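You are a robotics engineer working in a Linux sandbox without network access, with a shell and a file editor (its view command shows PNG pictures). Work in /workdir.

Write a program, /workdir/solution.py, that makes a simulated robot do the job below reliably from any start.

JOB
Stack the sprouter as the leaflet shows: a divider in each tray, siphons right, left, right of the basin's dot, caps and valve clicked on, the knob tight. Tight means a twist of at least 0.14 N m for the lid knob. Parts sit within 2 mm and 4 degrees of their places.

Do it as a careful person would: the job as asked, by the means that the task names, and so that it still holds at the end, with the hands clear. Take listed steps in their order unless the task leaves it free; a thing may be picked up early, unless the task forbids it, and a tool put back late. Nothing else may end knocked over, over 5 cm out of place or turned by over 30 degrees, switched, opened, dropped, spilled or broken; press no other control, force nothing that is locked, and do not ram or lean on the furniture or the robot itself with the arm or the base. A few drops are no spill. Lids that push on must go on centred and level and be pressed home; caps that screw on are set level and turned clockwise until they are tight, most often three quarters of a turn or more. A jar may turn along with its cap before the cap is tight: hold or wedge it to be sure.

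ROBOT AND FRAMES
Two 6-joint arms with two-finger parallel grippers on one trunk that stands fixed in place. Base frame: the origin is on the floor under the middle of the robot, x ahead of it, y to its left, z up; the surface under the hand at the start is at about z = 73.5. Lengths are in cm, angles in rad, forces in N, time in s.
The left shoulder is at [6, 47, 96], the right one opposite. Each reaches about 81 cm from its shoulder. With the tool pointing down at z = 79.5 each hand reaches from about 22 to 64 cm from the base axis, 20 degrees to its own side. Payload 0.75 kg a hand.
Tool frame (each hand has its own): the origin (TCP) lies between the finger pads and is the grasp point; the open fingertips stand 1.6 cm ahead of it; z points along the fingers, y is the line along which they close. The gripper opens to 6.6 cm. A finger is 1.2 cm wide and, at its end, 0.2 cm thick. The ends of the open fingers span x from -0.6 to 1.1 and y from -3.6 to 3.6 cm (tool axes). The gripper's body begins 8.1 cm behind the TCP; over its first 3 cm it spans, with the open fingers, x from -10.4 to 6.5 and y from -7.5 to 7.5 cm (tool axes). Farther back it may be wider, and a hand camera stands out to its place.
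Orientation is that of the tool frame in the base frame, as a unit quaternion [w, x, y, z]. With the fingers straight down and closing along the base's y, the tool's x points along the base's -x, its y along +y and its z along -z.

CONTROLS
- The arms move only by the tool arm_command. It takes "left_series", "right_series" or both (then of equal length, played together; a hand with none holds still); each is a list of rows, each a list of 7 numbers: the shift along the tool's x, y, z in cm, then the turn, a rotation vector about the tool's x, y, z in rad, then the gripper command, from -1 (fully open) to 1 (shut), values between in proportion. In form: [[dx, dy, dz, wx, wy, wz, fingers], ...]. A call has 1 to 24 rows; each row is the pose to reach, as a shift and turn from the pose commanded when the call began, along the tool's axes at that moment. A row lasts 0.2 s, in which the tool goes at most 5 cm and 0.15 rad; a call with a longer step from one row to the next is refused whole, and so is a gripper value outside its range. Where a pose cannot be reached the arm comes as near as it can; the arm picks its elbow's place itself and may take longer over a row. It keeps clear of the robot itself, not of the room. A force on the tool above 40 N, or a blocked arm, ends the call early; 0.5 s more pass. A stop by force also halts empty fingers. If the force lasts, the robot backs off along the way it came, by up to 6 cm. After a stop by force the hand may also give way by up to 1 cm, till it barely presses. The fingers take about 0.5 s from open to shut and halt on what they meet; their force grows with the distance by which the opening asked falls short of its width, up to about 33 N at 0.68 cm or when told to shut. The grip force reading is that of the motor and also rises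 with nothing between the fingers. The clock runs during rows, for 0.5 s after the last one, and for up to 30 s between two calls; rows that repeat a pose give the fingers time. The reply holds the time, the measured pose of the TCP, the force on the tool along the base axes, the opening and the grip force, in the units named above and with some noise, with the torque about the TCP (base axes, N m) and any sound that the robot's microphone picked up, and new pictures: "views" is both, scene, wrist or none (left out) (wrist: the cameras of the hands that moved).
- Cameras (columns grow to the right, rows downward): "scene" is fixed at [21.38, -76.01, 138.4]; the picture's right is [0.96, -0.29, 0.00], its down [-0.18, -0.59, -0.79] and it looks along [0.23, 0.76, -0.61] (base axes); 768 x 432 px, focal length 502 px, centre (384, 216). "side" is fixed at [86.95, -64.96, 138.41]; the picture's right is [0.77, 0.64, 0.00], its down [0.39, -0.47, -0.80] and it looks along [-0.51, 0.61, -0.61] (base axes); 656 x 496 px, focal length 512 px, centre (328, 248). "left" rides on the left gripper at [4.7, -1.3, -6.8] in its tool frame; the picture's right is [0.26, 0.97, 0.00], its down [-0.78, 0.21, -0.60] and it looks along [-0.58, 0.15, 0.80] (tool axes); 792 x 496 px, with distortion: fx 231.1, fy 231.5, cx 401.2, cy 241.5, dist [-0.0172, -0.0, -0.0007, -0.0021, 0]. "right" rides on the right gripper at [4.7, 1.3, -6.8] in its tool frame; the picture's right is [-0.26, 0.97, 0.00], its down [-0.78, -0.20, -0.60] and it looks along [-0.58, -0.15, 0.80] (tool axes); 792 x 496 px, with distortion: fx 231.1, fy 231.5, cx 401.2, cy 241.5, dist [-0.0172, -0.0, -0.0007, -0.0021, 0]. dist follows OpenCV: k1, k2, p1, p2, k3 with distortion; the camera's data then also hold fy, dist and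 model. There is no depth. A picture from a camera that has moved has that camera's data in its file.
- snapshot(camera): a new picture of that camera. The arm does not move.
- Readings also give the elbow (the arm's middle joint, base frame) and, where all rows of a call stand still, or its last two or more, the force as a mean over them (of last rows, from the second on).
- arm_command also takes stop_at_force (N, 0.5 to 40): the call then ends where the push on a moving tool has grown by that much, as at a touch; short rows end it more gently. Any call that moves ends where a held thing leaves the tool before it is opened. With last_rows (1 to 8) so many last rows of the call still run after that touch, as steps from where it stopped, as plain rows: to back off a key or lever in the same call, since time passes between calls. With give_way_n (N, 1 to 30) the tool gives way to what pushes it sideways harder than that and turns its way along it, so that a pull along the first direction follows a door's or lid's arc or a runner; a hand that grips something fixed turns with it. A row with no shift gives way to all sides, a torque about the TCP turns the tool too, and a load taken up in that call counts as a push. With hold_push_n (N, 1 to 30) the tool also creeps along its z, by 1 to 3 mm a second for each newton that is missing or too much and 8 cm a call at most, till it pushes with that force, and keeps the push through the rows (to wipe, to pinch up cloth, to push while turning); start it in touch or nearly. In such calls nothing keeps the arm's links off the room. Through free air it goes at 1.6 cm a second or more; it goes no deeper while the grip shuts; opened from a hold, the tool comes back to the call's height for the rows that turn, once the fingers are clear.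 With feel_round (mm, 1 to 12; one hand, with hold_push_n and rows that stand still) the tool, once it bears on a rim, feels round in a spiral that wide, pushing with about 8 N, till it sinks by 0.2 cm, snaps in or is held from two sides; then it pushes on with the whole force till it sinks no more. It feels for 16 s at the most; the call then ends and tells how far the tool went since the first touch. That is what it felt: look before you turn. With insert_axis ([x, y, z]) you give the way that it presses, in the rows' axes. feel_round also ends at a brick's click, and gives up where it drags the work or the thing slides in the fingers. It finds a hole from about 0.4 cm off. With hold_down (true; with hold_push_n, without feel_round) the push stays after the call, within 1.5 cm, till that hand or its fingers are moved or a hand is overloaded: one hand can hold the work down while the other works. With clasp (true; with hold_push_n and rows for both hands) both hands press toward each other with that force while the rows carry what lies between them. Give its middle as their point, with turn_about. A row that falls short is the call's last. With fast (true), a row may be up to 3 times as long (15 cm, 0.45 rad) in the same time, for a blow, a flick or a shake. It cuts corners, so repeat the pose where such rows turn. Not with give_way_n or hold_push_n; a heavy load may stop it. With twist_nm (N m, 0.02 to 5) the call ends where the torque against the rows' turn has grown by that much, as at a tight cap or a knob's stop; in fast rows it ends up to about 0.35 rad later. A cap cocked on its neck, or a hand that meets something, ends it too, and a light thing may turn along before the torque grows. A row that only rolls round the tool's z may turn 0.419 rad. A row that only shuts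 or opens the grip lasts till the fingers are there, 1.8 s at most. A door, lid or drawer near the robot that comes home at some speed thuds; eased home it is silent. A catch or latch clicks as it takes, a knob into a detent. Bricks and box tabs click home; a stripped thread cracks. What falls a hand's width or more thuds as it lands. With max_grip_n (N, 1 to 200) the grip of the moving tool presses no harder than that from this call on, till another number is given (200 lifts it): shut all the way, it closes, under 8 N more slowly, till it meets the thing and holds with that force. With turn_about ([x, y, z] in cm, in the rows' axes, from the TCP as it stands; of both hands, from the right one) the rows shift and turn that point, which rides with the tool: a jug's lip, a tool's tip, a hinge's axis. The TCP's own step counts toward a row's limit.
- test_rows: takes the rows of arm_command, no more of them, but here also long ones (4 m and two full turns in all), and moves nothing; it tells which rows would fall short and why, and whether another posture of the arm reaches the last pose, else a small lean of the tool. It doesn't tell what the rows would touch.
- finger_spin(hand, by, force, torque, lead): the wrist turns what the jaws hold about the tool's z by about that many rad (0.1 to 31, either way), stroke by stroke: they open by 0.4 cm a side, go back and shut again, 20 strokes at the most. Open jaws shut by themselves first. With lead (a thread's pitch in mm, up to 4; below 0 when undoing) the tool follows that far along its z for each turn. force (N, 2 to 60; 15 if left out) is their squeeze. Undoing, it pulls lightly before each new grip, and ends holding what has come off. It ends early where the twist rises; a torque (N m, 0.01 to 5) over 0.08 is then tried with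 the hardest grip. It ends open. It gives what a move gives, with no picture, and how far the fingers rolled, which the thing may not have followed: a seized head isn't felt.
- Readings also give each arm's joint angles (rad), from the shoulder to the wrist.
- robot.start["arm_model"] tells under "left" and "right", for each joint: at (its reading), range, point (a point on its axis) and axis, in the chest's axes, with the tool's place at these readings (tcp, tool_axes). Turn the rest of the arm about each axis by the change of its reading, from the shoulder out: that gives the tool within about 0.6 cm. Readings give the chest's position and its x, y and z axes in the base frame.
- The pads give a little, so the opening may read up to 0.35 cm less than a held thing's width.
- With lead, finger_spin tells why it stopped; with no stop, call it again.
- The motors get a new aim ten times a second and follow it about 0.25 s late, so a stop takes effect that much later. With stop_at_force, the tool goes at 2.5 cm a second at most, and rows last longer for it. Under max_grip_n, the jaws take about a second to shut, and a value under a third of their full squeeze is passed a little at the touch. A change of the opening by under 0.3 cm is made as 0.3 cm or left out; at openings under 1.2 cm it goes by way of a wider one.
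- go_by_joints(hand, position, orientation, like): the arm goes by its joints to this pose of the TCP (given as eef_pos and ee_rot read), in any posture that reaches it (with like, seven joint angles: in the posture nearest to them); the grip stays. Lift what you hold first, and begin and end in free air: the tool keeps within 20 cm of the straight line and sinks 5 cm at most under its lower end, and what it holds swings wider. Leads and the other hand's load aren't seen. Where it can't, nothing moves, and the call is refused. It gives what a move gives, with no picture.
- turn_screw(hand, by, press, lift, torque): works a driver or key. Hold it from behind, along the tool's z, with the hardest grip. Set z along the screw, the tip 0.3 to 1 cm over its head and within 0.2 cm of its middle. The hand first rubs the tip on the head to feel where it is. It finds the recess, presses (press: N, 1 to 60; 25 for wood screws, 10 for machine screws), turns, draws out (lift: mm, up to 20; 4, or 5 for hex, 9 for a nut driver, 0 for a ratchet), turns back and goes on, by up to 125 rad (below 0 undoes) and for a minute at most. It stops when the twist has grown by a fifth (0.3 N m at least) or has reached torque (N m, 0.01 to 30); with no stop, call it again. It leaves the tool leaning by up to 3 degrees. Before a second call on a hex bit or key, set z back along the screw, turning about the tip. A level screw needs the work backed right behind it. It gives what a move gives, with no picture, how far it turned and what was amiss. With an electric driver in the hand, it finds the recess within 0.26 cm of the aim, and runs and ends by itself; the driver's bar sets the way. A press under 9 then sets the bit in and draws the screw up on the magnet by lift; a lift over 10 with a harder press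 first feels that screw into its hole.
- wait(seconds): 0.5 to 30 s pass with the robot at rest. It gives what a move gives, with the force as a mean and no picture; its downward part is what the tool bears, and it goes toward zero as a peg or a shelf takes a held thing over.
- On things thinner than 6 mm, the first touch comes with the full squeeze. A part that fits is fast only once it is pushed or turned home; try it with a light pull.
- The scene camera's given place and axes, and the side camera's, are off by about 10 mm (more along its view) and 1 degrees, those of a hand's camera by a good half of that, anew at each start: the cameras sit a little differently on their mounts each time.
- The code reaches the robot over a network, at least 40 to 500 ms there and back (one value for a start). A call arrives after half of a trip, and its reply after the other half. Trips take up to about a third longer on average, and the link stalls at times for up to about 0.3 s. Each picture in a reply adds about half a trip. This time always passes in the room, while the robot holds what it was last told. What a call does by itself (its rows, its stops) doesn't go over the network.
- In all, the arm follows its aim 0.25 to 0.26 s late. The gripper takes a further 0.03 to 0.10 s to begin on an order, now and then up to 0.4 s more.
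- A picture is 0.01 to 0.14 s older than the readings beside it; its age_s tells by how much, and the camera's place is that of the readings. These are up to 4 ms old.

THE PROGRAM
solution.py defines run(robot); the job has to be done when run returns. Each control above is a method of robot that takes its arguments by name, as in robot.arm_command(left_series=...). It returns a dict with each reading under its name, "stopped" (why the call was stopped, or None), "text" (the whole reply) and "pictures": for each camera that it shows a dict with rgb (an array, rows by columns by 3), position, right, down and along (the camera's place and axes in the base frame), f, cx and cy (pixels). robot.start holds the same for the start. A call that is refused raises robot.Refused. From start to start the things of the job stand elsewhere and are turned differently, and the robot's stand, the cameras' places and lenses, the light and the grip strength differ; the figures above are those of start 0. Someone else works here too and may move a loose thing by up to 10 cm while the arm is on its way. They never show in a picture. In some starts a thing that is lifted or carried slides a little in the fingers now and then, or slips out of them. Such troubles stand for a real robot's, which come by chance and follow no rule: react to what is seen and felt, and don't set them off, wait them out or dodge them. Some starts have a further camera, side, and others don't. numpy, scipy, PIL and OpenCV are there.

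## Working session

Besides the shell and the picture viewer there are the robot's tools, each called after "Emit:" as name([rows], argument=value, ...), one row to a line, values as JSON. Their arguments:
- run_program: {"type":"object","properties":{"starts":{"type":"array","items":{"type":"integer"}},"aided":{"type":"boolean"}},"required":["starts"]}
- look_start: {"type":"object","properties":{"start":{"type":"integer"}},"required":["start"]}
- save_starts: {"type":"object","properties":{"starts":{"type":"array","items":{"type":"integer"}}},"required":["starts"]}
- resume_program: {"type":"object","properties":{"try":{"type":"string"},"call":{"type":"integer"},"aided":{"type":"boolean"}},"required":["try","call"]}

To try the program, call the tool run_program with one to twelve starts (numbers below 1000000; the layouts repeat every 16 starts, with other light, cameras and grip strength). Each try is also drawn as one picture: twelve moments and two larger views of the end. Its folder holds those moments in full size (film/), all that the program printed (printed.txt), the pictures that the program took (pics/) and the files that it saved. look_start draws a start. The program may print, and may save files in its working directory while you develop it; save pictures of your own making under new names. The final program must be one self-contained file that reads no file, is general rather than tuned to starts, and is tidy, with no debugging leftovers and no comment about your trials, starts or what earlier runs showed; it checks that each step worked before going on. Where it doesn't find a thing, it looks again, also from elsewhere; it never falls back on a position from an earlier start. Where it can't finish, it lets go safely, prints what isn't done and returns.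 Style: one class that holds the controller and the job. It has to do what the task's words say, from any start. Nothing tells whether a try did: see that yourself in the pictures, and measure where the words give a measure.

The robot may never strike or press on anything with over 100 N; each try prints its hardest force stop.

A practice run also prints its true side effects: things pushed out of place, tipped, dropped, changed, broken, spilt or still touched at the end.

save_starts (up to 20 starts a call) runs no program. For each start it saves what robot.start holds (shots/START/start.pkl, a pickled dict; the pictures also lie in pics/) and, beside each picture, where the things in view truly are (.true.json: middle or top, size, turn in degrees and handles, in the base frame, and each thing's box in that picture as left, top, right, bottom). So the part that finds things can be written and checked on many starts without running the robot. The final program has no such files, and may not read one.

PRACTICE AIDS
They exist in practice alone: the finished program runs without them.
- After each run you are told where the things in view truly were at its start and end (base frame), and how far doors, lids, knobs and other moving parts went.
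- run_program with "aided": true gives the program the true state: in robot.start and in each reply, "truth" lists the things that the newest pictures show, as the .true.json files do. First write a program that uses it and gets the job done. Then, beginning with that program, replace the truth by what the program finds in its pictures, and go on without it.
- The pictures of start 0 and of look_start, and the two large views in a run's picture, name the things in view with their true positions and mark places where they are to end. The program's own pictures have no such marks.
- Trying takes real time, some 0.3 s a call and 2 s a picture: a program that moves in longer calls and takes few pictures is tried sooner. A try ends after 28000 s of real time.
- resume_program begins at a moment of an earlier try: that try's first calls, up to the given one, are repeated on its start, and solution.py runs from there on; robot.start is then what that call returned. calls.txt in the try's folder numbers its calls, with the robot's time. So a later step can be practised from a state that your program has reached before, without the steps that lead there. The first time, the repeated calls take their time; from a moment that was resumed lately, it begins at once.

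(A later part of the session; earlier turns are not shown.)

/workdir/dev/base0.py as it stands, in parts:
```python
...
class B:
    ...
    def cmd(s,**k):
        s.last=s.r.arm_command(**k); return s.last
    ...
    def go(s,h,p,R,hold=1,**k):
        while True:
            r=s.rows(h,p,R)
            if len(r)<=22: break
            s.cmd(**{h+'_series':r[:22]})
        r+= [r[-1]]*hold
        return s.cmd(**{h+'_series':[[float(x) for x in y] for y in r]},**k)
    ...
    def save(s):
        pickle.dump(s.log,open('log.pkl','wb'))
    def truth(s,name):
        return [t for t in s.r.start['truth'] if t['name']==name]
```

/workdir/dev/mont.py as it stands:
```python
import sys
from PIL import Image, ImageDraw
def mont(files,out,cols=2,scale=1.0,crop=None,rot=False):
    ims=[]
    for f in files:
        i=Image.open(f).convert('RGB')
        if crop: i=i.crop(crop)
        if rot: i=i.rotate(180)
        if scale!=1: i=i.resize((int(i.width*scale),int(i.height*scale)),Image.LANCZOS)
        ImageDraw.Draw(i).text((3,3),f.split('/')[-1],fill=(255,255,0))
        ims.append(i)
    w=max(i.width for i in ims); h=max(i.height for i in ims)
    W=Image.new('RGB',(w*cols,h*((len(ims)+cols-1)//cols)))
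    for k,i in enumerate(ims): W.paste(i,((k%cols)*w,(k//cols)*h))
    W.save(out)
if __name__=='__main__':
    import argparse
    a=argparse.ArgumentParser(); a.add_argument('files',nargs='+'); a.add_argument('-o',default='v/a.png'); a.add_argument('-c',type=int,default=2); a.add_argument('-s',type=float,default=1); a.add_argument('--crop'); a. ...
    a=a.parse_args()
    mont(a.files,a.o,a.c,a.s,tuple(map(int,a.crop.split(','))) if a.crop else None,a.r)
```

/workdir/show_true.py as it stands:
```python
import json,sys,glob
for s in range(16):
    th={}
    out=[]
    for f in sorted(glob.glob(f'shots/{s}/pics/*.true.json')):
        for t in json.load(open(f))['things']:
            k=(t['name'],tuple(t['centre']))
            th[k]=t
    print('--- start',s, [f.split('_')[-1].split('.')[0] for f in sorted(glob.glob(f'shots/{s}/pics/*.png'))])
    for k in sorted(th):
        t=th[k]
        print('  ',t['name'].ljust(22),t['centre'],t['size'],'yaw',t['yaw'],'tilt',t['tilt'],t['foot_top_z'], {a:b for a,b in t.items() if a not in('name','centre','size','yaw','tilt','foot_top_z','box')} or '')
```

View /workdir/v/a.png

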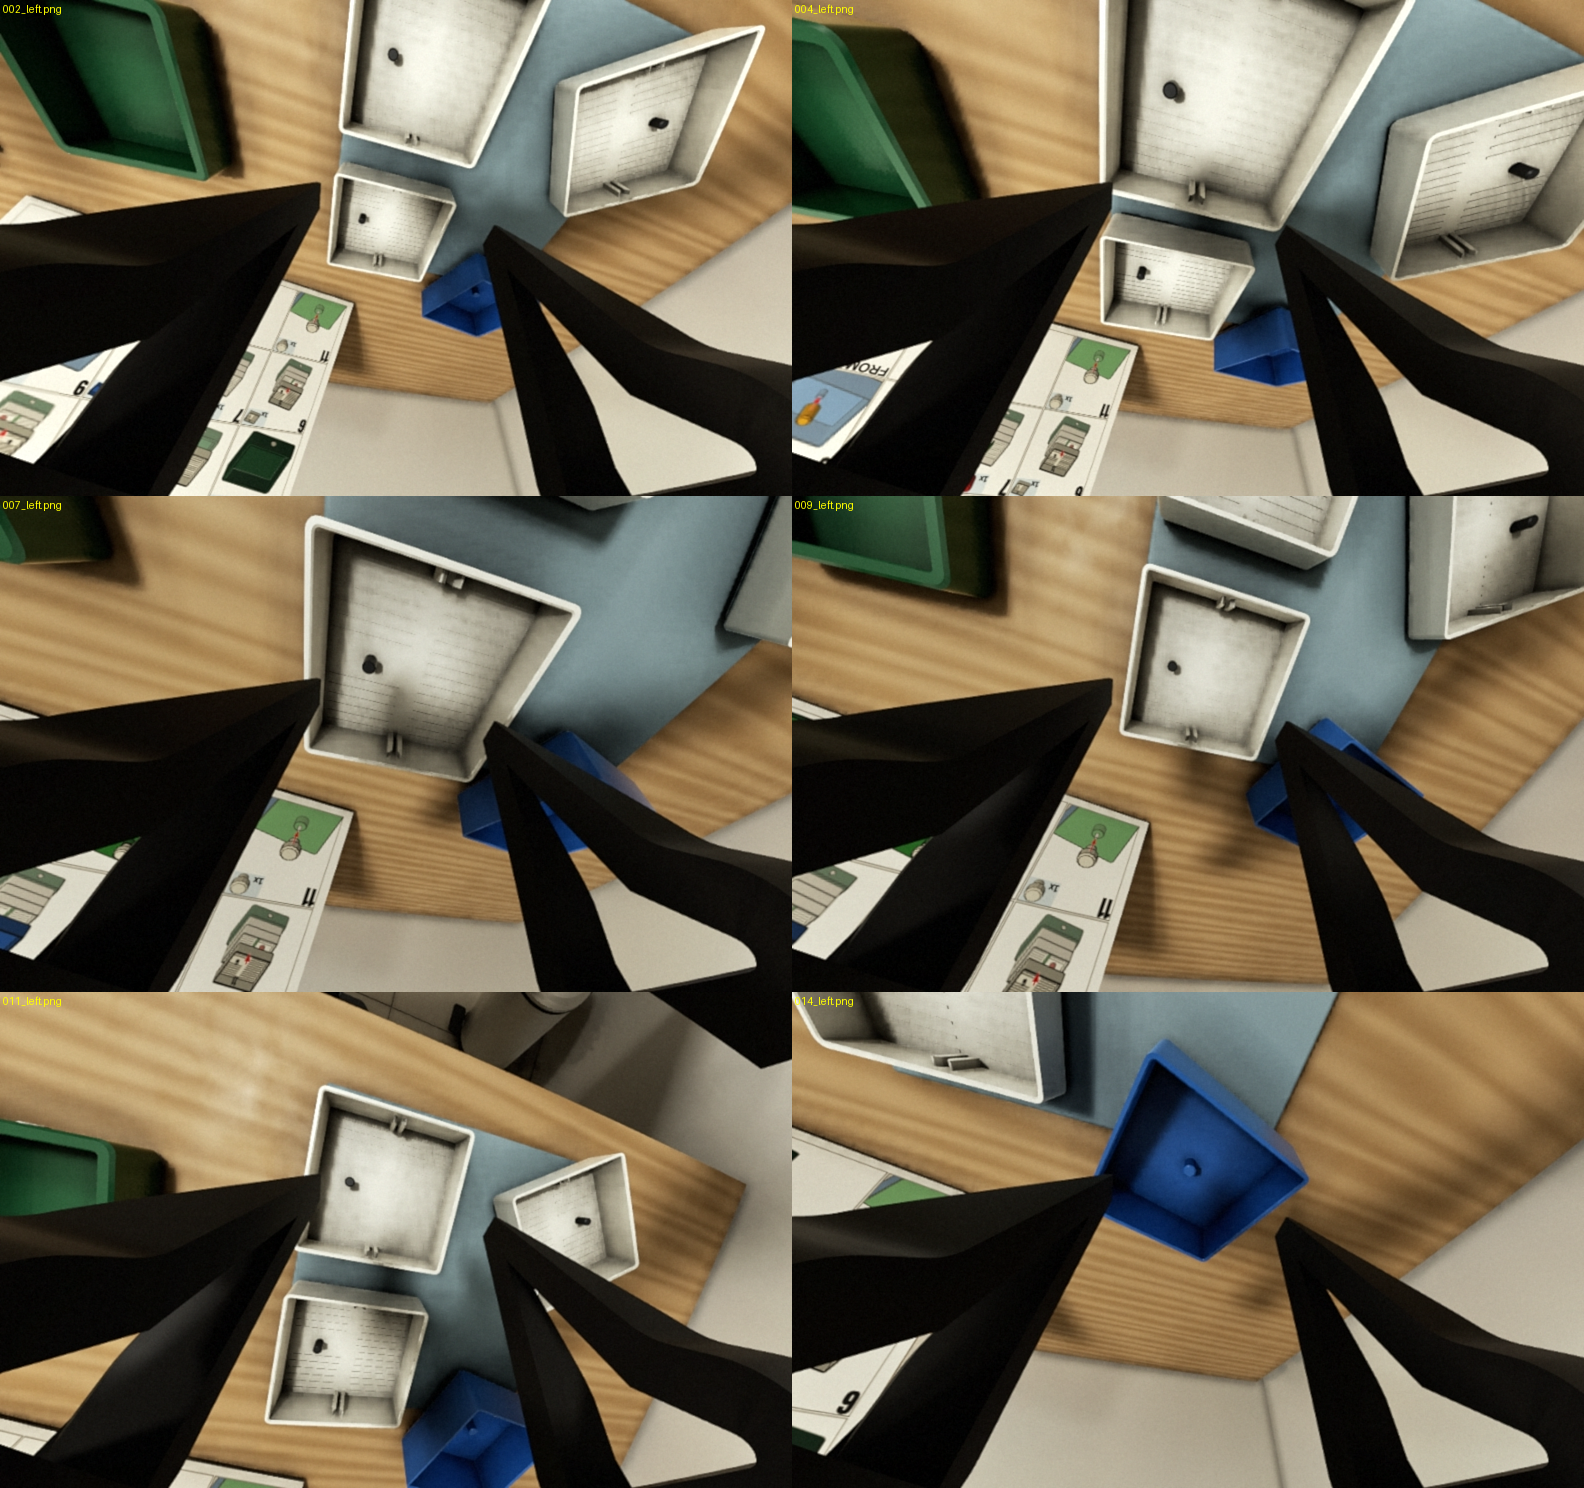

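View /workdir/v/b.png

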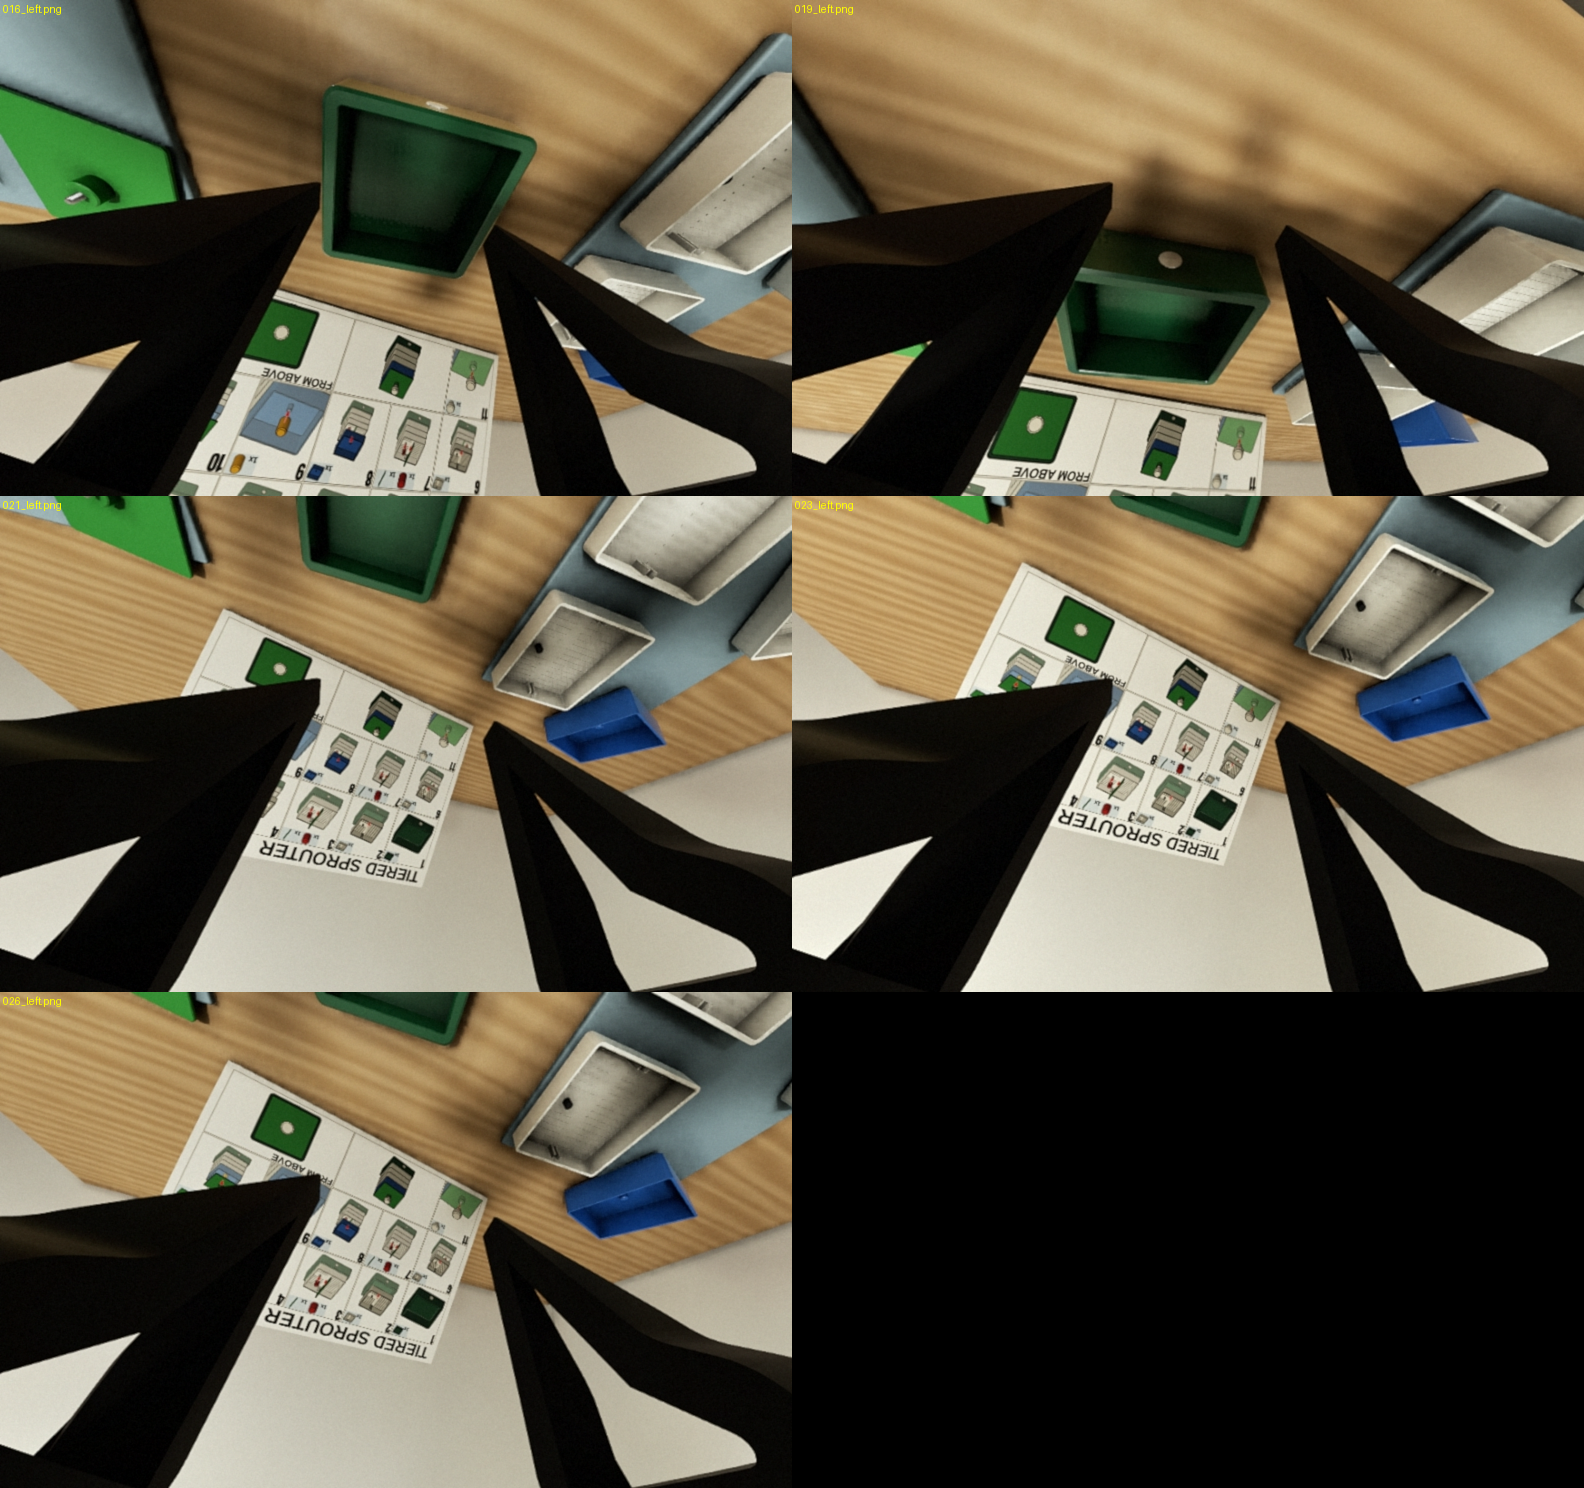

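View /workdir/v/c.png

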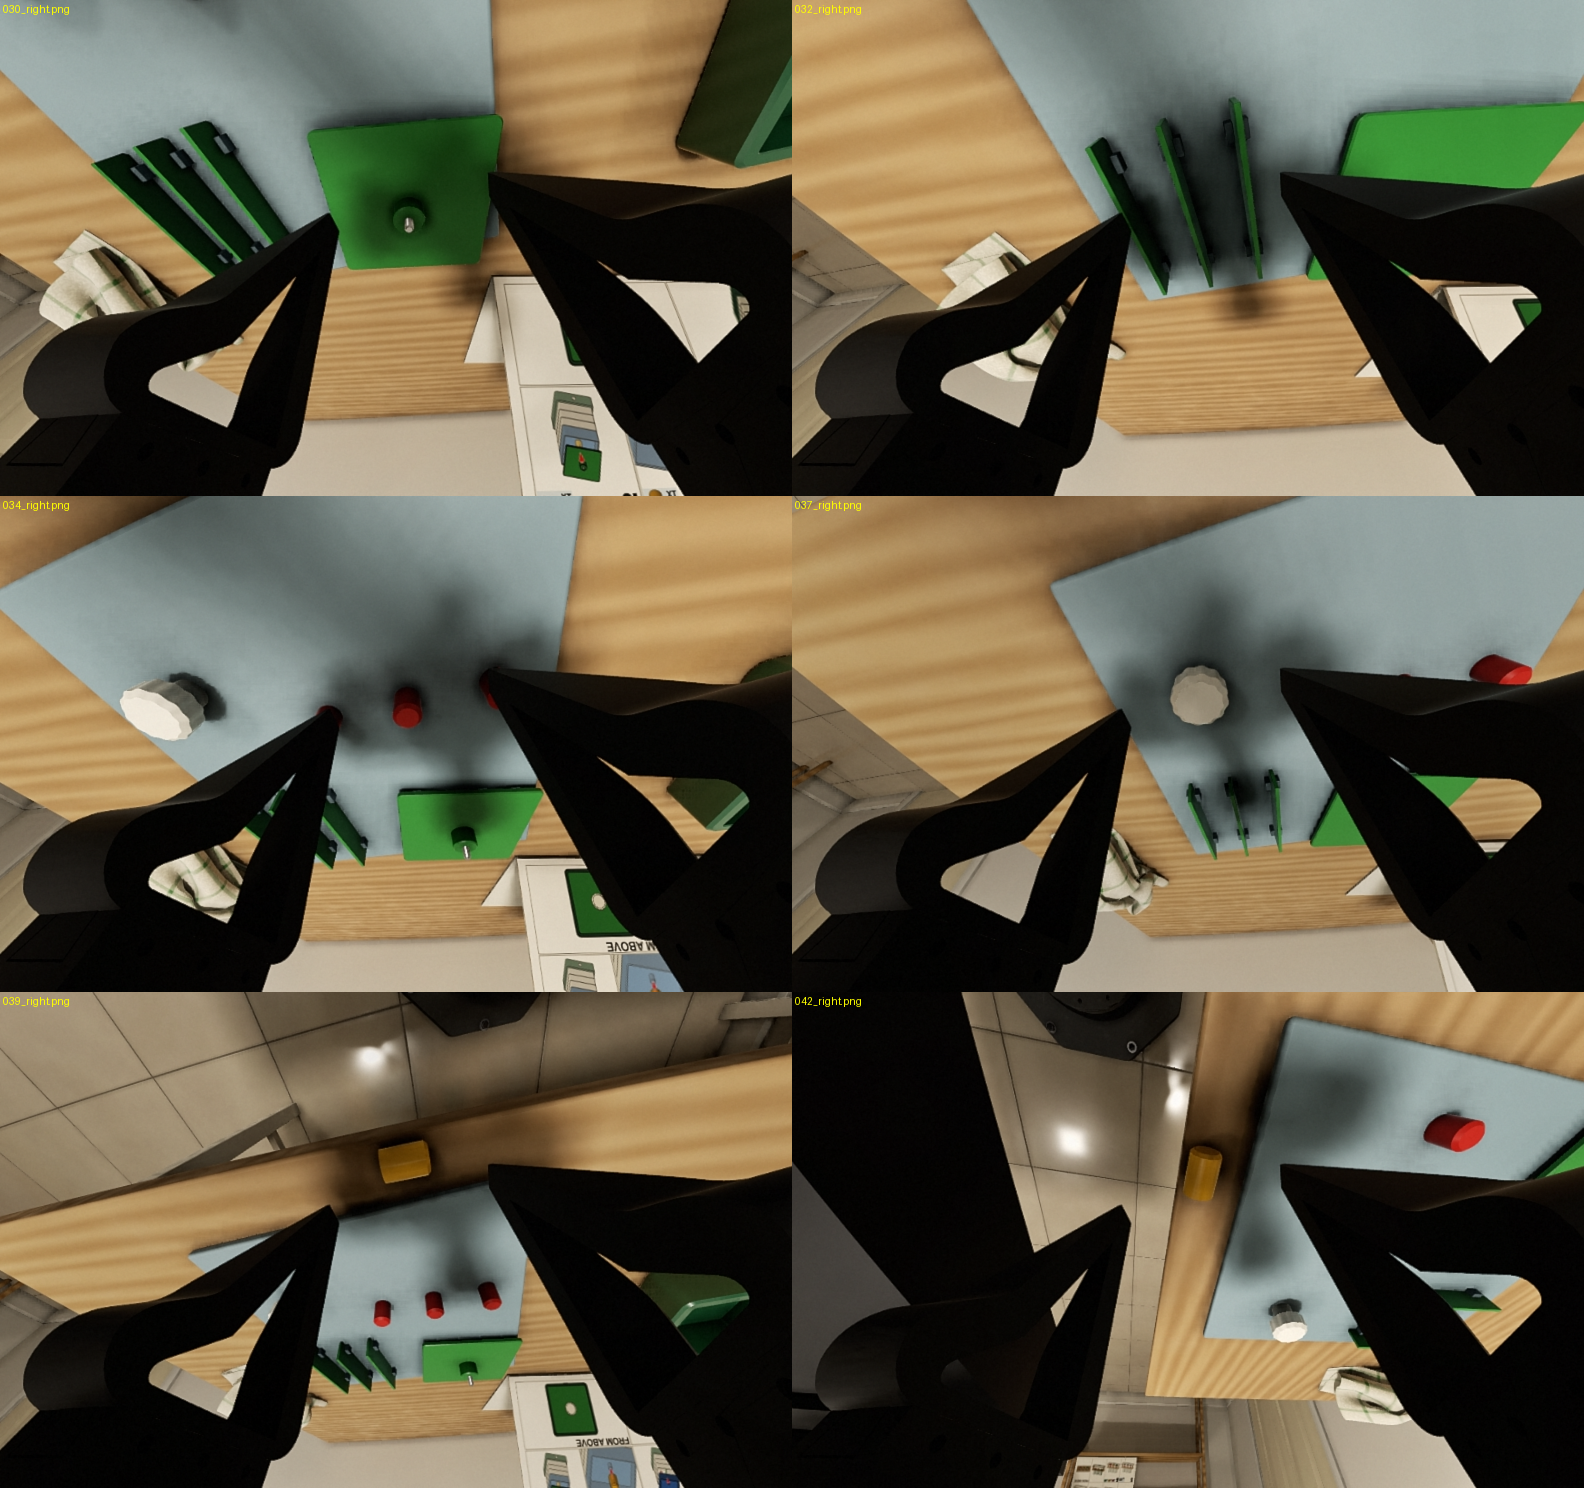

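```bash
cd /workdir; pip list 2>/dev/null | head -50; which gcc cc g++; python3 -c "
import pickle, numpy as np
np.set_printoptions(precision=4,suppress=True,linewidth=150)
from scipy.spatial.transform import Rotation as Rot
for s in (0,5,12):
  d=pickle.load(open(f'shots/{s}/start.pkl','rb'))
  for h in ('left','right'):
    m=d['arm_model'][h]
    at=np.array(m['at']); P=np.array(m['point']); A=np.array(m['axis']); t=np.array(m['tcp']); T=np.array(m['tool_axes']).T
    # bring to zero configuration
    def fk(q):
        R=np.eye(3); p=np.zeros(3); out=[]
        for i in range(7):
            out.append((R@P[i]+p,R@A[i]))
            if i==2: continue
            r=Rot.from_rotvec(A[i]/np.linalg.norm(A[i])*(q[i]-at[i])).as_matrix()
            p=p+R@(P[i]-r@P[i]); R=R@r
        return R@t+p,R@T,out
    p,R,out=fk(np.zeros(7))
    print(s,h,p,R.ravel())
    if s==0:
        for o in out: print('    ',*o)
"

```

```text
0 left [11.9567 46.9981 79.9677] [ 1.      0.0009 -0.0006 -0.0008  1.      0.0001  0.0006  0.      1.    ]
     [ 6.  47.  -4.8] [ 0.  0. -1.]
     [ 6. 47.  0.] [0.0001 1.     0.    ]
     [ 6. 47.  0.] [0. 0. 0.]
     [11.9554 47.0028 29.9956] [0.0001 1.     0.    ]
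     [11.9555 46.9956 49.9987] [-0.0001  0.     -1.    ]
     [11.9605 47.0022 59.9954] [ 0.0001  1.     -0.    ]
     [11.9621 46.9987 70.4667] [-0.0002 -0.0001 -1.    ]
0 right [ 11.9581 -46.9944  79.9771] [ 1.     -0.0008 -0.0007  0.0007  1.      0.0001  0.0008 -0.      1.    ]
     [  6.  -47.   -4.8] [0. 0. 1.]
     [  6. -47.   0.] [-0.  1.  0.]
     [  6. -47.   0.] [0. 0. 0.]
     [ 11.9554 -47.0001  30.0004] [-0.  1.  0.]
     [ 11.9595 -46.9972  50.0008] [0.0001 0.     1.    ]
     [ 11.9564 -46.9997  60.004 ] [ 0.0001  1.     -0.    ]
     [ 11.9622 -46.9986  70.4857] [0.0001 0.0001 1.    ]
5 left [11.9633 46.9966 79.9813] [ 1.0001  0.0007 -0.0007 -0.0007  1.      0.      0.0006  0.0001  1.    ]
5 right [ 11.9502 -46.9995  79.9656] [ 1.     -0.0008 -0.0008  0.0008  1.      0.0001  0.0008 -0.      1.    ]
12 left [11.9425 46.9953 79.982 ] [ 1.      0.0006 -0.0009 -0.0006  1.     -0.0001  0.001   0.0001  1.    ]
12 right [ 11.9391 -46.9974  79.9666] [ 1.     -0.0008 -0.0008  0.0008  1.      0.0001  0.0007 -0.      1.    ]which: no gcc in (/usr/local/sbin:/usr/local/bin:/usr/sbin:/usr/bin:/sbin:/bin)
which: no cc in (/usr/local/sbin:/usr/local/bin:/usr/sbin:/usr/bin:/sbin:/bin)
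which: no g++ in (/usr/local/sbin:/usr/local/bin:/usr/sbin:/usr/bin:/sbin:/bin)
```

```bash
cd /workdir
P=runs/003_start12/pics; python3 dev/mont.py $P/007_left.png --crop 290,10,600,300 -s 4 -c 1 -o v/a.png
```

```text
(no output)
```

View /workdir/v/a.png

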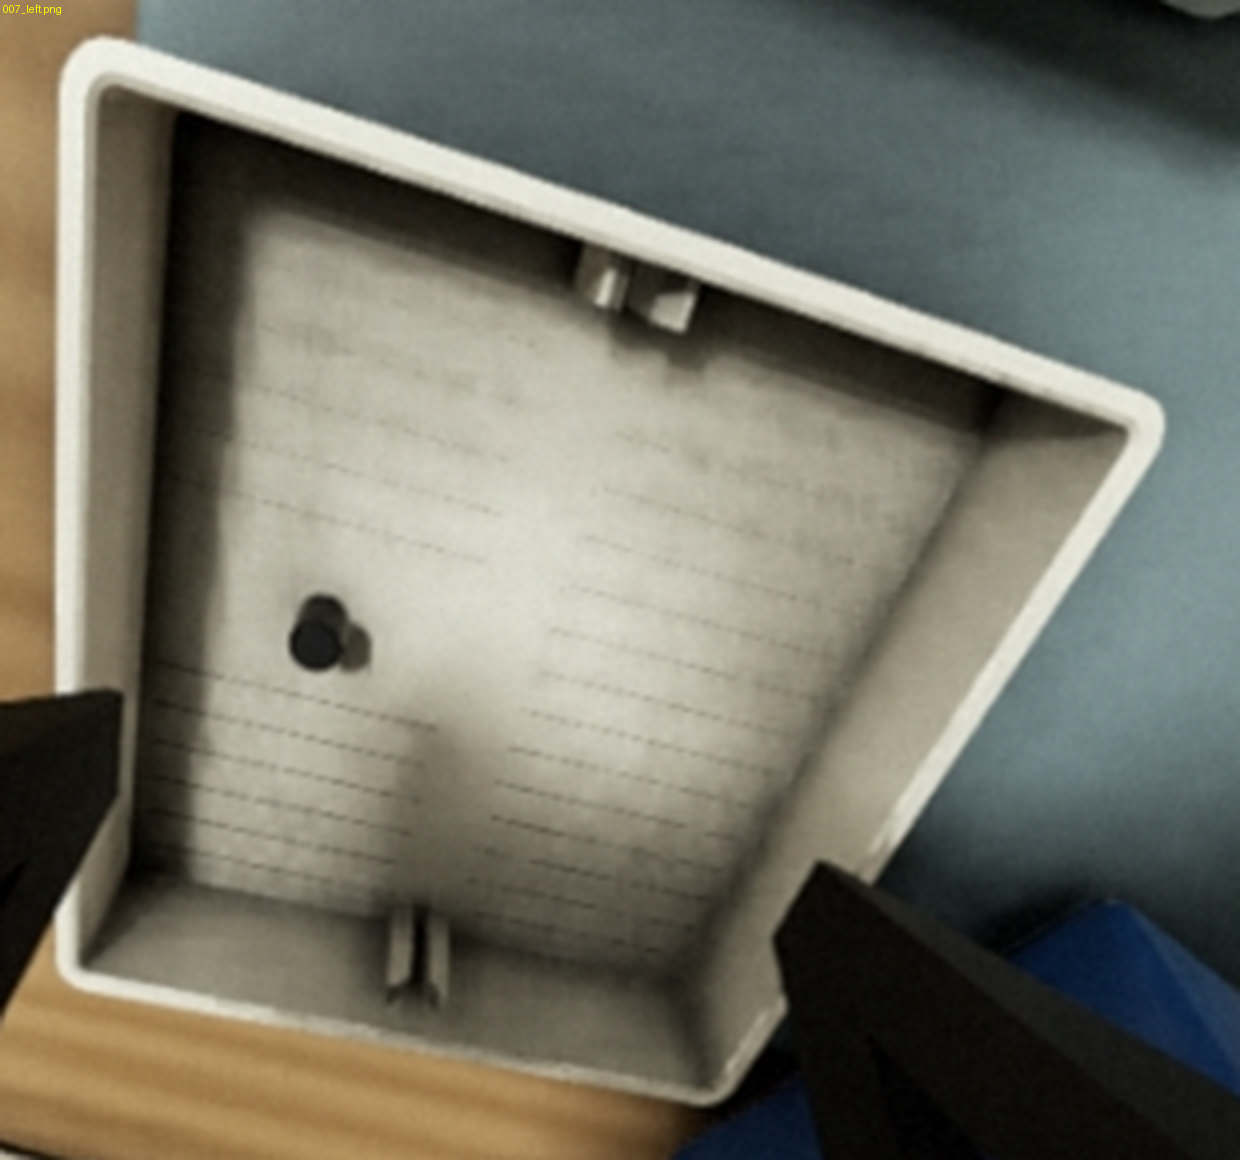

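```bash
cd /workdir; cat > dev/geo.py <<'E'
import numpy as np, cv2, json, pickle
from scipy.spatial.transform import Rotation as Rot
np.set_printoptions(precision=3,suppress=True,linewidth=170)
d2r=np.pi/180
def qR(q): return Rot.from_quat([q[1],q[2],q[3],q[0]]).as_matrix()
def rv(v): return cv2.Rodrigues(np.array(v,float))[0]
def logR(R): return Rot.from_matrix(R).as_rotvec()
def Rz(a): return rv([0,0,a])
def Ry(a): return rv([0,a,0])
def Rx(a): return rv([a,0,0])
DOWN=np.diag([-1.,1,-1])
def T(R=None,p=(0,0,0)):
    M=np.eye(4); M[:3,3]=p
    if R is not None: M[:3,:3]=R
    return M
inv=np.linalg.inv
def ap(M,X): return np.asarray(X)@M[:3,:3].T+M[:3,3]
def ortho(R):
    u,s,v=np.linalg.svd(R); return u@v
def fk(h,q,frames=False):
    s=-1 if h=='left' else 1
    M=T(Rz(s*q[0]),[6,-47*s,96]); F=[M]
    M=M@T(Ry(q[1])); F.append(M)
    M=M@T(Ry(q[3]),[5.955,0,30]); F.append(M)
    M=M@T(Rz(s*q[4]),[0,0,20]); F.append(M)
    M=M@T(Ry(q[5]),[0,0,10]); F.append(M)
    M=M@T(Rz(s*q[6]),[0,0,10.48]); F.append(M)
    M=M@T(None,[0,0,9.5]); F.append(M)
    return F if frames else M
class Cam:
    def __init__(s,d,rgb=None):
        s.rgb=d['rgb'] if rgb is None else rgb
        s.M=T(ortho(np.array([d['right'],d['down'],d['along']]).T),d['position'])
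        s.f=np.array([d['f'],d.get('fy',d['f'])]); s.c=np.array([d['cx'],d['cy']])
        s.k=np.array(d.get('dist',[0]*5),float) if d.get('dist') is not None else np.zeros(5)
    def pc(s,X):
        z=np.maximum(X[...,2],1e-3); x=X[...,0]/z; y=X[...,1]/z
        k1,k2,p1,p2,k3=s.k; r=np.minimum(x*x+y*y,9); g=1+r*(k1+r*(k2+r*k3))
        return np.stack([x*g+2*p1*x*y+p2*(r+2*x*x),y*g+p1*(r+2*y*y)+2*p2*x*y],-1)*s.f+s.c
    def proj(s,X,M=None):
        return s.pc(ap(inv(s.M if M is None else M),X))
    def ray(s,uv):
        uv=np.asarray(uv,float).reshape(-1,1,2)
        K=np.array([[s.f[0],0,s.c[0]],[0,s.f[1],s.c[1]],[0,0,1]])
        n=cv2.undistortPoints(uv,K,s.k).reshape(-1,2)
        return np.c_[n,np.ones(len(n))]
def load(f):
    d=json.load(open(f.replace('.png','.json')))
    return Cam(d,cv2.imread(f)[:,:,::-1].copy())
def sample(img,uv):
    return cv2.remap(img,uv[...,0].astype(np.float32),uv[...,1].astype(np.float32),cv2.INTER_LINEAR,borderMode=cv2.BORDER_REPLICATE)
def square(a,z,n=24,cut=.7):
    t=np.linspace(-a+cut,a-cut,n); P=[];Tn=[];O=[]
    for k in range(4):
        R=Rz(k*np.pi/2)
        P.append(np.c_[np.full(n,a),t,np.full(n,z)]@R.T); Tn.append(np.tile(R[:,1],(n,1))); O.append(np.tile(R[:,0],(n,1)))
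    return np.vstack(P),np.vstack(Tn),np.vstack(O)
def draw(cam,pts,out,scale=3,crop=None,colors=None):
    im=cv2.resize(cam.rgb,None,fx=scale,fy=scale,interpolation=cv2.INTER_CUBIC)
    for k,uv in enumerate(pts):
        col=(colors or [(255,0,0),(0,255,255),(255,0,255),(255,255,0),(0,255,0)])[k%5]
        for u in uv:
            if np.all(np.abs(u)<5000): cv2.circle(im,(int((u[0]+.5)*scale*16-8),int((u[1]+.5)*scale*16-8)),20,col,-1,cv2.LINE_AA,4)
    if crop is not None:
        c=[int(x*scale) for x in crop]; im=im[max(0,c[1]):c[3],max(0,c[0]):c[2]]
    if out: cv2.imwrite(out,im[:,:,::-1])
    return im
E
cat > dev/t1.py <<'E'
import sys; sys.path.insert(0,'dev')
from geo import *
from scipy.optimize import least_squares
P='runs/003_start12/pics/'
# manual corners (virtual sharp outer corners) -> PnP
def pnp(cam,uv,X):
    r=cam.ray(uv)[:,:2]
    ok,a,b=cv2.solvePnP(np.array(X,float),r,np.eye(3),None,flags=cv2.SOLVEPNP_IPPE if len(X)==4 else cv2.SOLVEPNP_ITERATIVE)
    return T(rv(a.ravel()),b.ravel())
def refine(cam,C,a=5.8,z=0):
    g=cv2.GaussianBlur(cam.rgb.astype(np.float32).min(2),(0,0),.6)
    Pp,Tn,O=square(a,z)
    for L in (8,4,2,2):
        X=ap(C,Pp); uv=cam.pc(X); t=cam.pc(ap(C,Pp+.01*Tn))-uv; t/=np.linalg.norm(t,axis=1)[:,None]
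        n=np.c_[-t[:,1],t[:,0]]; o=cam.pc(ap(C,Pp+.01*O))-uv; n*=np.sign((n*o).sum(1))[:,None]
        s=np.arange(-L,L+.01,.25); pr=sample(g,uv[:,None]+n[:,None]*(s[None,:,None]-.5))-sample(g,uv[:,None]+n[:,None]*(s[None,:,None]+.5))
        i=pr.argmax(1); w=(pr.max(1)>10)&(sample(g,(uv+4*n)[None])[0]>25)&(uv[:,1]>3)
        q=uv+n*s[i][:,None]
        f=lambda x:((cam.pc(ap(C@T(rv(x[:3]),x[3:]),Pp))-q)*n).sum(1)[w]
        r=least_squares(f,np.zeros(6),loss='cauchy',f_scale=.4); C=C@T(rv(r.x[:3]),r.x[3:])
    return C,np.median(np.abs(r.fun)),w.sum()
a=5.8
X=[[a,a,0],[-a,a,0],[-a,-a,0],[a,-a,0]]
trayA=T(Rz(-88*d2r),[40.1,25.9,78.1]); trayB=T(Rz(-88*d2r),[55.1,26.5,78.1])
for f,W,uv in [('007',trayB,[(304,288-38),(472,287),(584,108),(305,17)]),('009',trayB,[(327,238),(464,266),(519,123),(353,67)]),('011',trayA,[(296,257),(439,283),(475,140),(321,92)]),('011',trayB,[(264,430),(403,436),(429,322),(285,300)]),('002',trayB,[(327,266),(421,282),(456,204),(335,171)]),('004',trayB,[(308,323),(422,340),(464,267),(309,236)])]:
    cam=load(P+f+'_left.png')
    C=pnp(cam,uv,X); C,e,n=refine(cam,C)
    Mt=W@inv(C)
    print(f,'res',round(e,2),n,'dpos',Mt[:3,3]-cam.M[:3,3],'drot(base,deg)',logR(Mt[:3,:3]@cam.M[:3,:3].T)/d2r, 'obj err',(cam.M@C)[:3,3]-W[:3,3])
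E
python3 dev/t1.py
```

```text
Traceback (most recent call last):
  File "/workdir/dev/t1.py", line 27, in <module>
    C=pnp(cam,uv,X); C,e,n=refine(cam,C)
  File "/workdir/dev/t1.py", line 8, in pnp
    ok,a,b=cv2.solvePnP(np.array(X,float),r,np.eye(3),None,flags=cv2.SOLVEPNP_IPPE if len(X)==4 else cv2.SOLVEPNP_ITERATIVE)
           ~~~~~~~~~~~~^^^^^^^^^^^^^^^^^^^^^^^^^^^^^^^^^^^^^^^^^^^^^^^^^^^^^^^^^^^^^^^^^^^^^^^^^^^^^^^^^^^^^^^^^^^^^^^^^^^^^
cv2.error: OpenCV(4.12.0) /io/opencv/modules/calib3d/src/solvepnp.cpp:835: error: (-215:Assertion failed) ( (npoints >= 4) || (npoints == 3 && flags == SOLVEPNP_ITERATIVE && useExtrinsicGuess) || (npoints >= 3 && flags == SOLVEPNP_SQPNP) ) && npoints == std::max(ipoints.checkVector(2, CV_32F), ipoints.checkVector(2, CV_64F)) in function 'solvePnPGeneric'
```

```bash
cd /workdir; sed -i 's/r=cam.ray(uv)\[:,:2\]/r=cam.ray(uv)[:,:2].copy()/' dev/t1.py; python3 dev/t1.py
```

```text
007 res 0.08 75 dpos [ 0.092 -0.757 -1.039] drot(base,deg) [ 0.418 -2.58   1.725] obj err [-0.523  0.52   0.787]
009 res 0.19 95 dpos [ 0.578 -0.909  0.022] drot(base,deg) [-0.28  -5.016  2.366] obj err [-1.964  0.947 -0.105]
011 res 0.23 83 dpos [-0.975 -0.39  -1.967] drot(base,deg) [ 2.215 -0.535  1.858] obj err [ 0.852 -0.256  1.929]
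011 res 0.23 90 dpos [-0.978 -0.336 -1.94 ] drot(base,deg) [ 2.331 -0.657  1.793] obj err [ 0.823 -0.82   1.717]
002 res 0.2 96 dpos [ 0.259 -0.691 -1.   ] drot(base,deg) [ 0.063 -2.21   1.828] obj err [-0.958  0.212  0.444]
004 res 0.18 93 dpos [ 0.208 -0.672 -0.996] drot(base,deg) [-0.254 -2.178  1.422] obj err [-0.642  0.319  0.377]
```

```bash
cd /workdir; cat >> dev/geo.py <<'E'
LIM=np.array([[-3.054,3.054],[-1.815,1.221],[0,0],[.035,3.106],[-3.054,3.054],[-1.832,2.199],[-3.054,3.054]])
def ik(h,M,flip=False):
    s=-1 if h=='left' else 1
    w=M[:3,3]-19.98*M[:3,2]-[6,-47*s,96]
    a=np.arctan2(w[1],w[0]); r=np.hypot(w[0],w[1]); d=np.linalg.norm(w)
    L1=np.hypot(5.955,30); b=np.arctan2(5.955,30)
    c=(d*d-L1*L1-900)/(60*L1)
    if abs(c)>1: return None
    e=np.arccos(c); q3=e+b
    q1=np.arctan2(r,w[2])-np.arctan2(30*np.sin(e),L1+30*np.cos(e))-b
    R=(Rz(a)@Ry(q1+q3)).T@M[:3,:3]
    q5=np.arccos(np.clip(R[2,2],-1,1)); q4=np.arctan2(R[1,2],R[0,2]); q6=np.arctan2(R[2,1],-R[2,0])
    return np.array([s*a,q1,0,q3,s*q4,q5,s*q6])
E
python3 - <<'E'
import sys; sys.path.insert(0,'/workdir/dev')
from geo import *
d=pickle.load(open('/workdir/shots/12/start.pkl','rb'))
for h in ('left','right'):
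    q=d[h+'_joint angles']; M=T(qR(d[h+'_ee_rot']),d[h+'_eef_pos'])
    print(q,ik(h,M),fk(h,q)[:3,3]-M[:3,3])
    c=Cam(d['pictures'][h]); print(inv(M)@c.M)
E
cat dev/geo.py > solution.py; sed -n '/^class B/,$p' dev/base0.py >> solution.py; cat >> solution.py <<'E'
import time
def run(robot):
    b=B(robot); rng=np.random.default_rng(0)
    t0=time.time()
    def shot(tag):
        st={k:v for k,v in b.last.items() if k not in('pictures','truth')}
        p=b.last['pictures']['left']
        b.log.append((tag,st,{k:v for k,v in p.items() if k!='rgb'}))
    b.go('left',[48,26,88],DOWN,views='wrist'); shot('start')
    for ax,st in ((0,.1),(1,.1),(2,.1),(3,.01),(4,.01),(5,.01)):
        for sg in (1,1,1,1,-1,-1,-1,-1,-1,-1,1,1):
            r=[0.]*6+[-1]; r[ax]=sg*st
            b.cmd(left_series=[r,r],views='wrist'); shot(('step',ax,sg*st))
    print('steps',time.time()-t0)
    n=0
    while n<50:
        R=Rz(rng.uniform(-2.2,2.2))@DOWN
        R=rv(np.r_[rng.normal(size=2)*.3,0])@R
        tgt=np.array([rng.choice([40.1,55.1]),26,78])
        p=tgt-R@(np.array([4.7,-1.3,-6.8])+np.array([-.4,.15,.9])*rng.uniform(17,25))
        q=ik('left',T(R,p))
        if q is None or p[2]<84 or p[0]>58 or np.any(q<LIM[:,0]-1e-9) or np.any(q>LIM[:,1]) or abs(q[6])>2.7 or q[3]<.5 or q[5]<.4: continue
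        if (p+R@[-10.4,0,-9])[2]<84 or (p+R@[-10.4,0,-9])[0]>66: continue
        q0=np.array(b.last['left_joint angles'])
        M=fk('left',(q0+q)/2); 
        if abs(q0[6]-q[6])>1.5: b.go('left',M[:3,3]+[0,0,2],M[:3,:3])
        b.go('left',p,R,views='wrist'); shot(('pose',T(R,p))); n+=1
    print('poses',time.time()-t0)
    b.save()
E
```

```text
[0.955, 0.518, 0.0, 0.937, 0.0, 1.707, 0.949] [ 0.954  0.516  0.     0.939 -0.001  1.705  0.95 ] [-0.045 -0.042 -0.024]
[[ 0.255 -0.776 -0.577  4.873]
 [ 0.967  0.205  0.152 -1.191]
 [ 0.001 -0.597  0.803 -6.731]
 [ 0.     0.     0.     1.   ]]
[0.733, 0.216, 0.0, 1.414, 0.0, 1.525, 0.726] [ 0.733  0.218  0.     1.413 -0.001  1.525  0.727] [-0.022 -0.017  0.033]
[[-0.257 -0.775 -0.577  4.74 ]
 [ 0.966 -0.206 -0.154  1.331]
 [ 0.    -0.597  0.802 -6.756]
 [ 0.     0.     0.     1.   ]]
```

Emit:
run_program(starts=[12])

```text
start 12: the program ran to its end; ended at 323 s after 150 calls; force stops 0; side effects: none; picture: runs/004_start12/film.png
truly, at the start (base frame, cm): sprouter basin middle [48.5, 2.2, 75.5], turned -86.0 degrees; seed tray middle [40.1, 25.9, 76.3], turned -88.0 degrees; tray divider middle [52.3, -33.0, 75.6], turned -87.0 degrees; seed tray middle [39.3, 44.2, 76.3], turned 126.0 degrees; tray divider middle [52.5, -36.5, 75.6], turned -87.0 degrees; seed tray middle [55.1, 26.5, 76.3], turned -88.0 degrees; tray divider middle [52.7, -40.0, 75.6], turned -87.0 degrees; water tank middle [62.9, 42.0, 76.7], turned 163.0 degrees; sprouter lid middle [55.2, -22.4, 76.1], turned 82.0 degrees; siphon cap middle [40.5, -20.2, 75.5], turned -87.0 degrees; siphon cap middle [40.8, -25.2, 75.5], turned -87.0 degrees; siphon cap middle [41.1, -30.2, 75.5], turned -87.0 degrees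; drip valve middle [27.4, -25.3, 74.5], turned -180.0 degrees; lid knob middle [38.1, -37.8, 75.9], turned 59.0 degrees; sprouter parts board middle [45.6, -29.9, 74.4], turned -87.0 degrees; sprouter parts board middle [47.3, 33.5, 74.0], turned -88.0 degrees
truly, at the end (base frame, cm): sprouter basin middle [48.5, 2.2, 75.5], turned -86.0 degrees; seed tray middle [40.1, 25.9, 76.3], turned -88.0 degrees; tray divider middle [52.3, -33.0, 75.6], turned -87.0 degrees; seed tray middle [39.3, 44.2, 76.3], turned 126.0 degrees; tray divider middle [52.5, -36.5, 75.6], turned -87.0 degrees; seed tray middle [55.1, 26.5, 76.3], turned -88.0 degrees; tray divider middle [52.7, -40.0, 75.6], turned -87.0 degrees; water tank middle [62.9, 42.0, 76.7], turned 163.0 degrees; sprouter lid middle [55.2, -22.4, 76.1], turned 82.0 degrees; siphon cap middle [40.5, -20.2, 75.5], turned -87.0 degrees; siphon cap middle [40.8, -25.2, 75.5], turned -87.0 degrees; siphon cap middle [41.1, -30.2, 75.5], turned -87.0 degrees; drip valve middle [27.4, -25.3, 74.5], turned -180.0 degrees; lid knob middle [38.1, -37.8, 75.9], turned 59.0 degrees; sprouter parts board middle [47.3, 33.5, 74.0], turned -88.0 degrees; sprouter parts board middle [45.6, -29.9, 74.4], turned -87.0 degrees
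steps 156.3828604221344
poses 398.3919632434845
```

```bash
cd /workdir; ls runs; cat runs/004*/printed.txt
```

```text
002_start12
003_start12
004_start12
steps 156.3828604221344
poses 398.3919632434845
```

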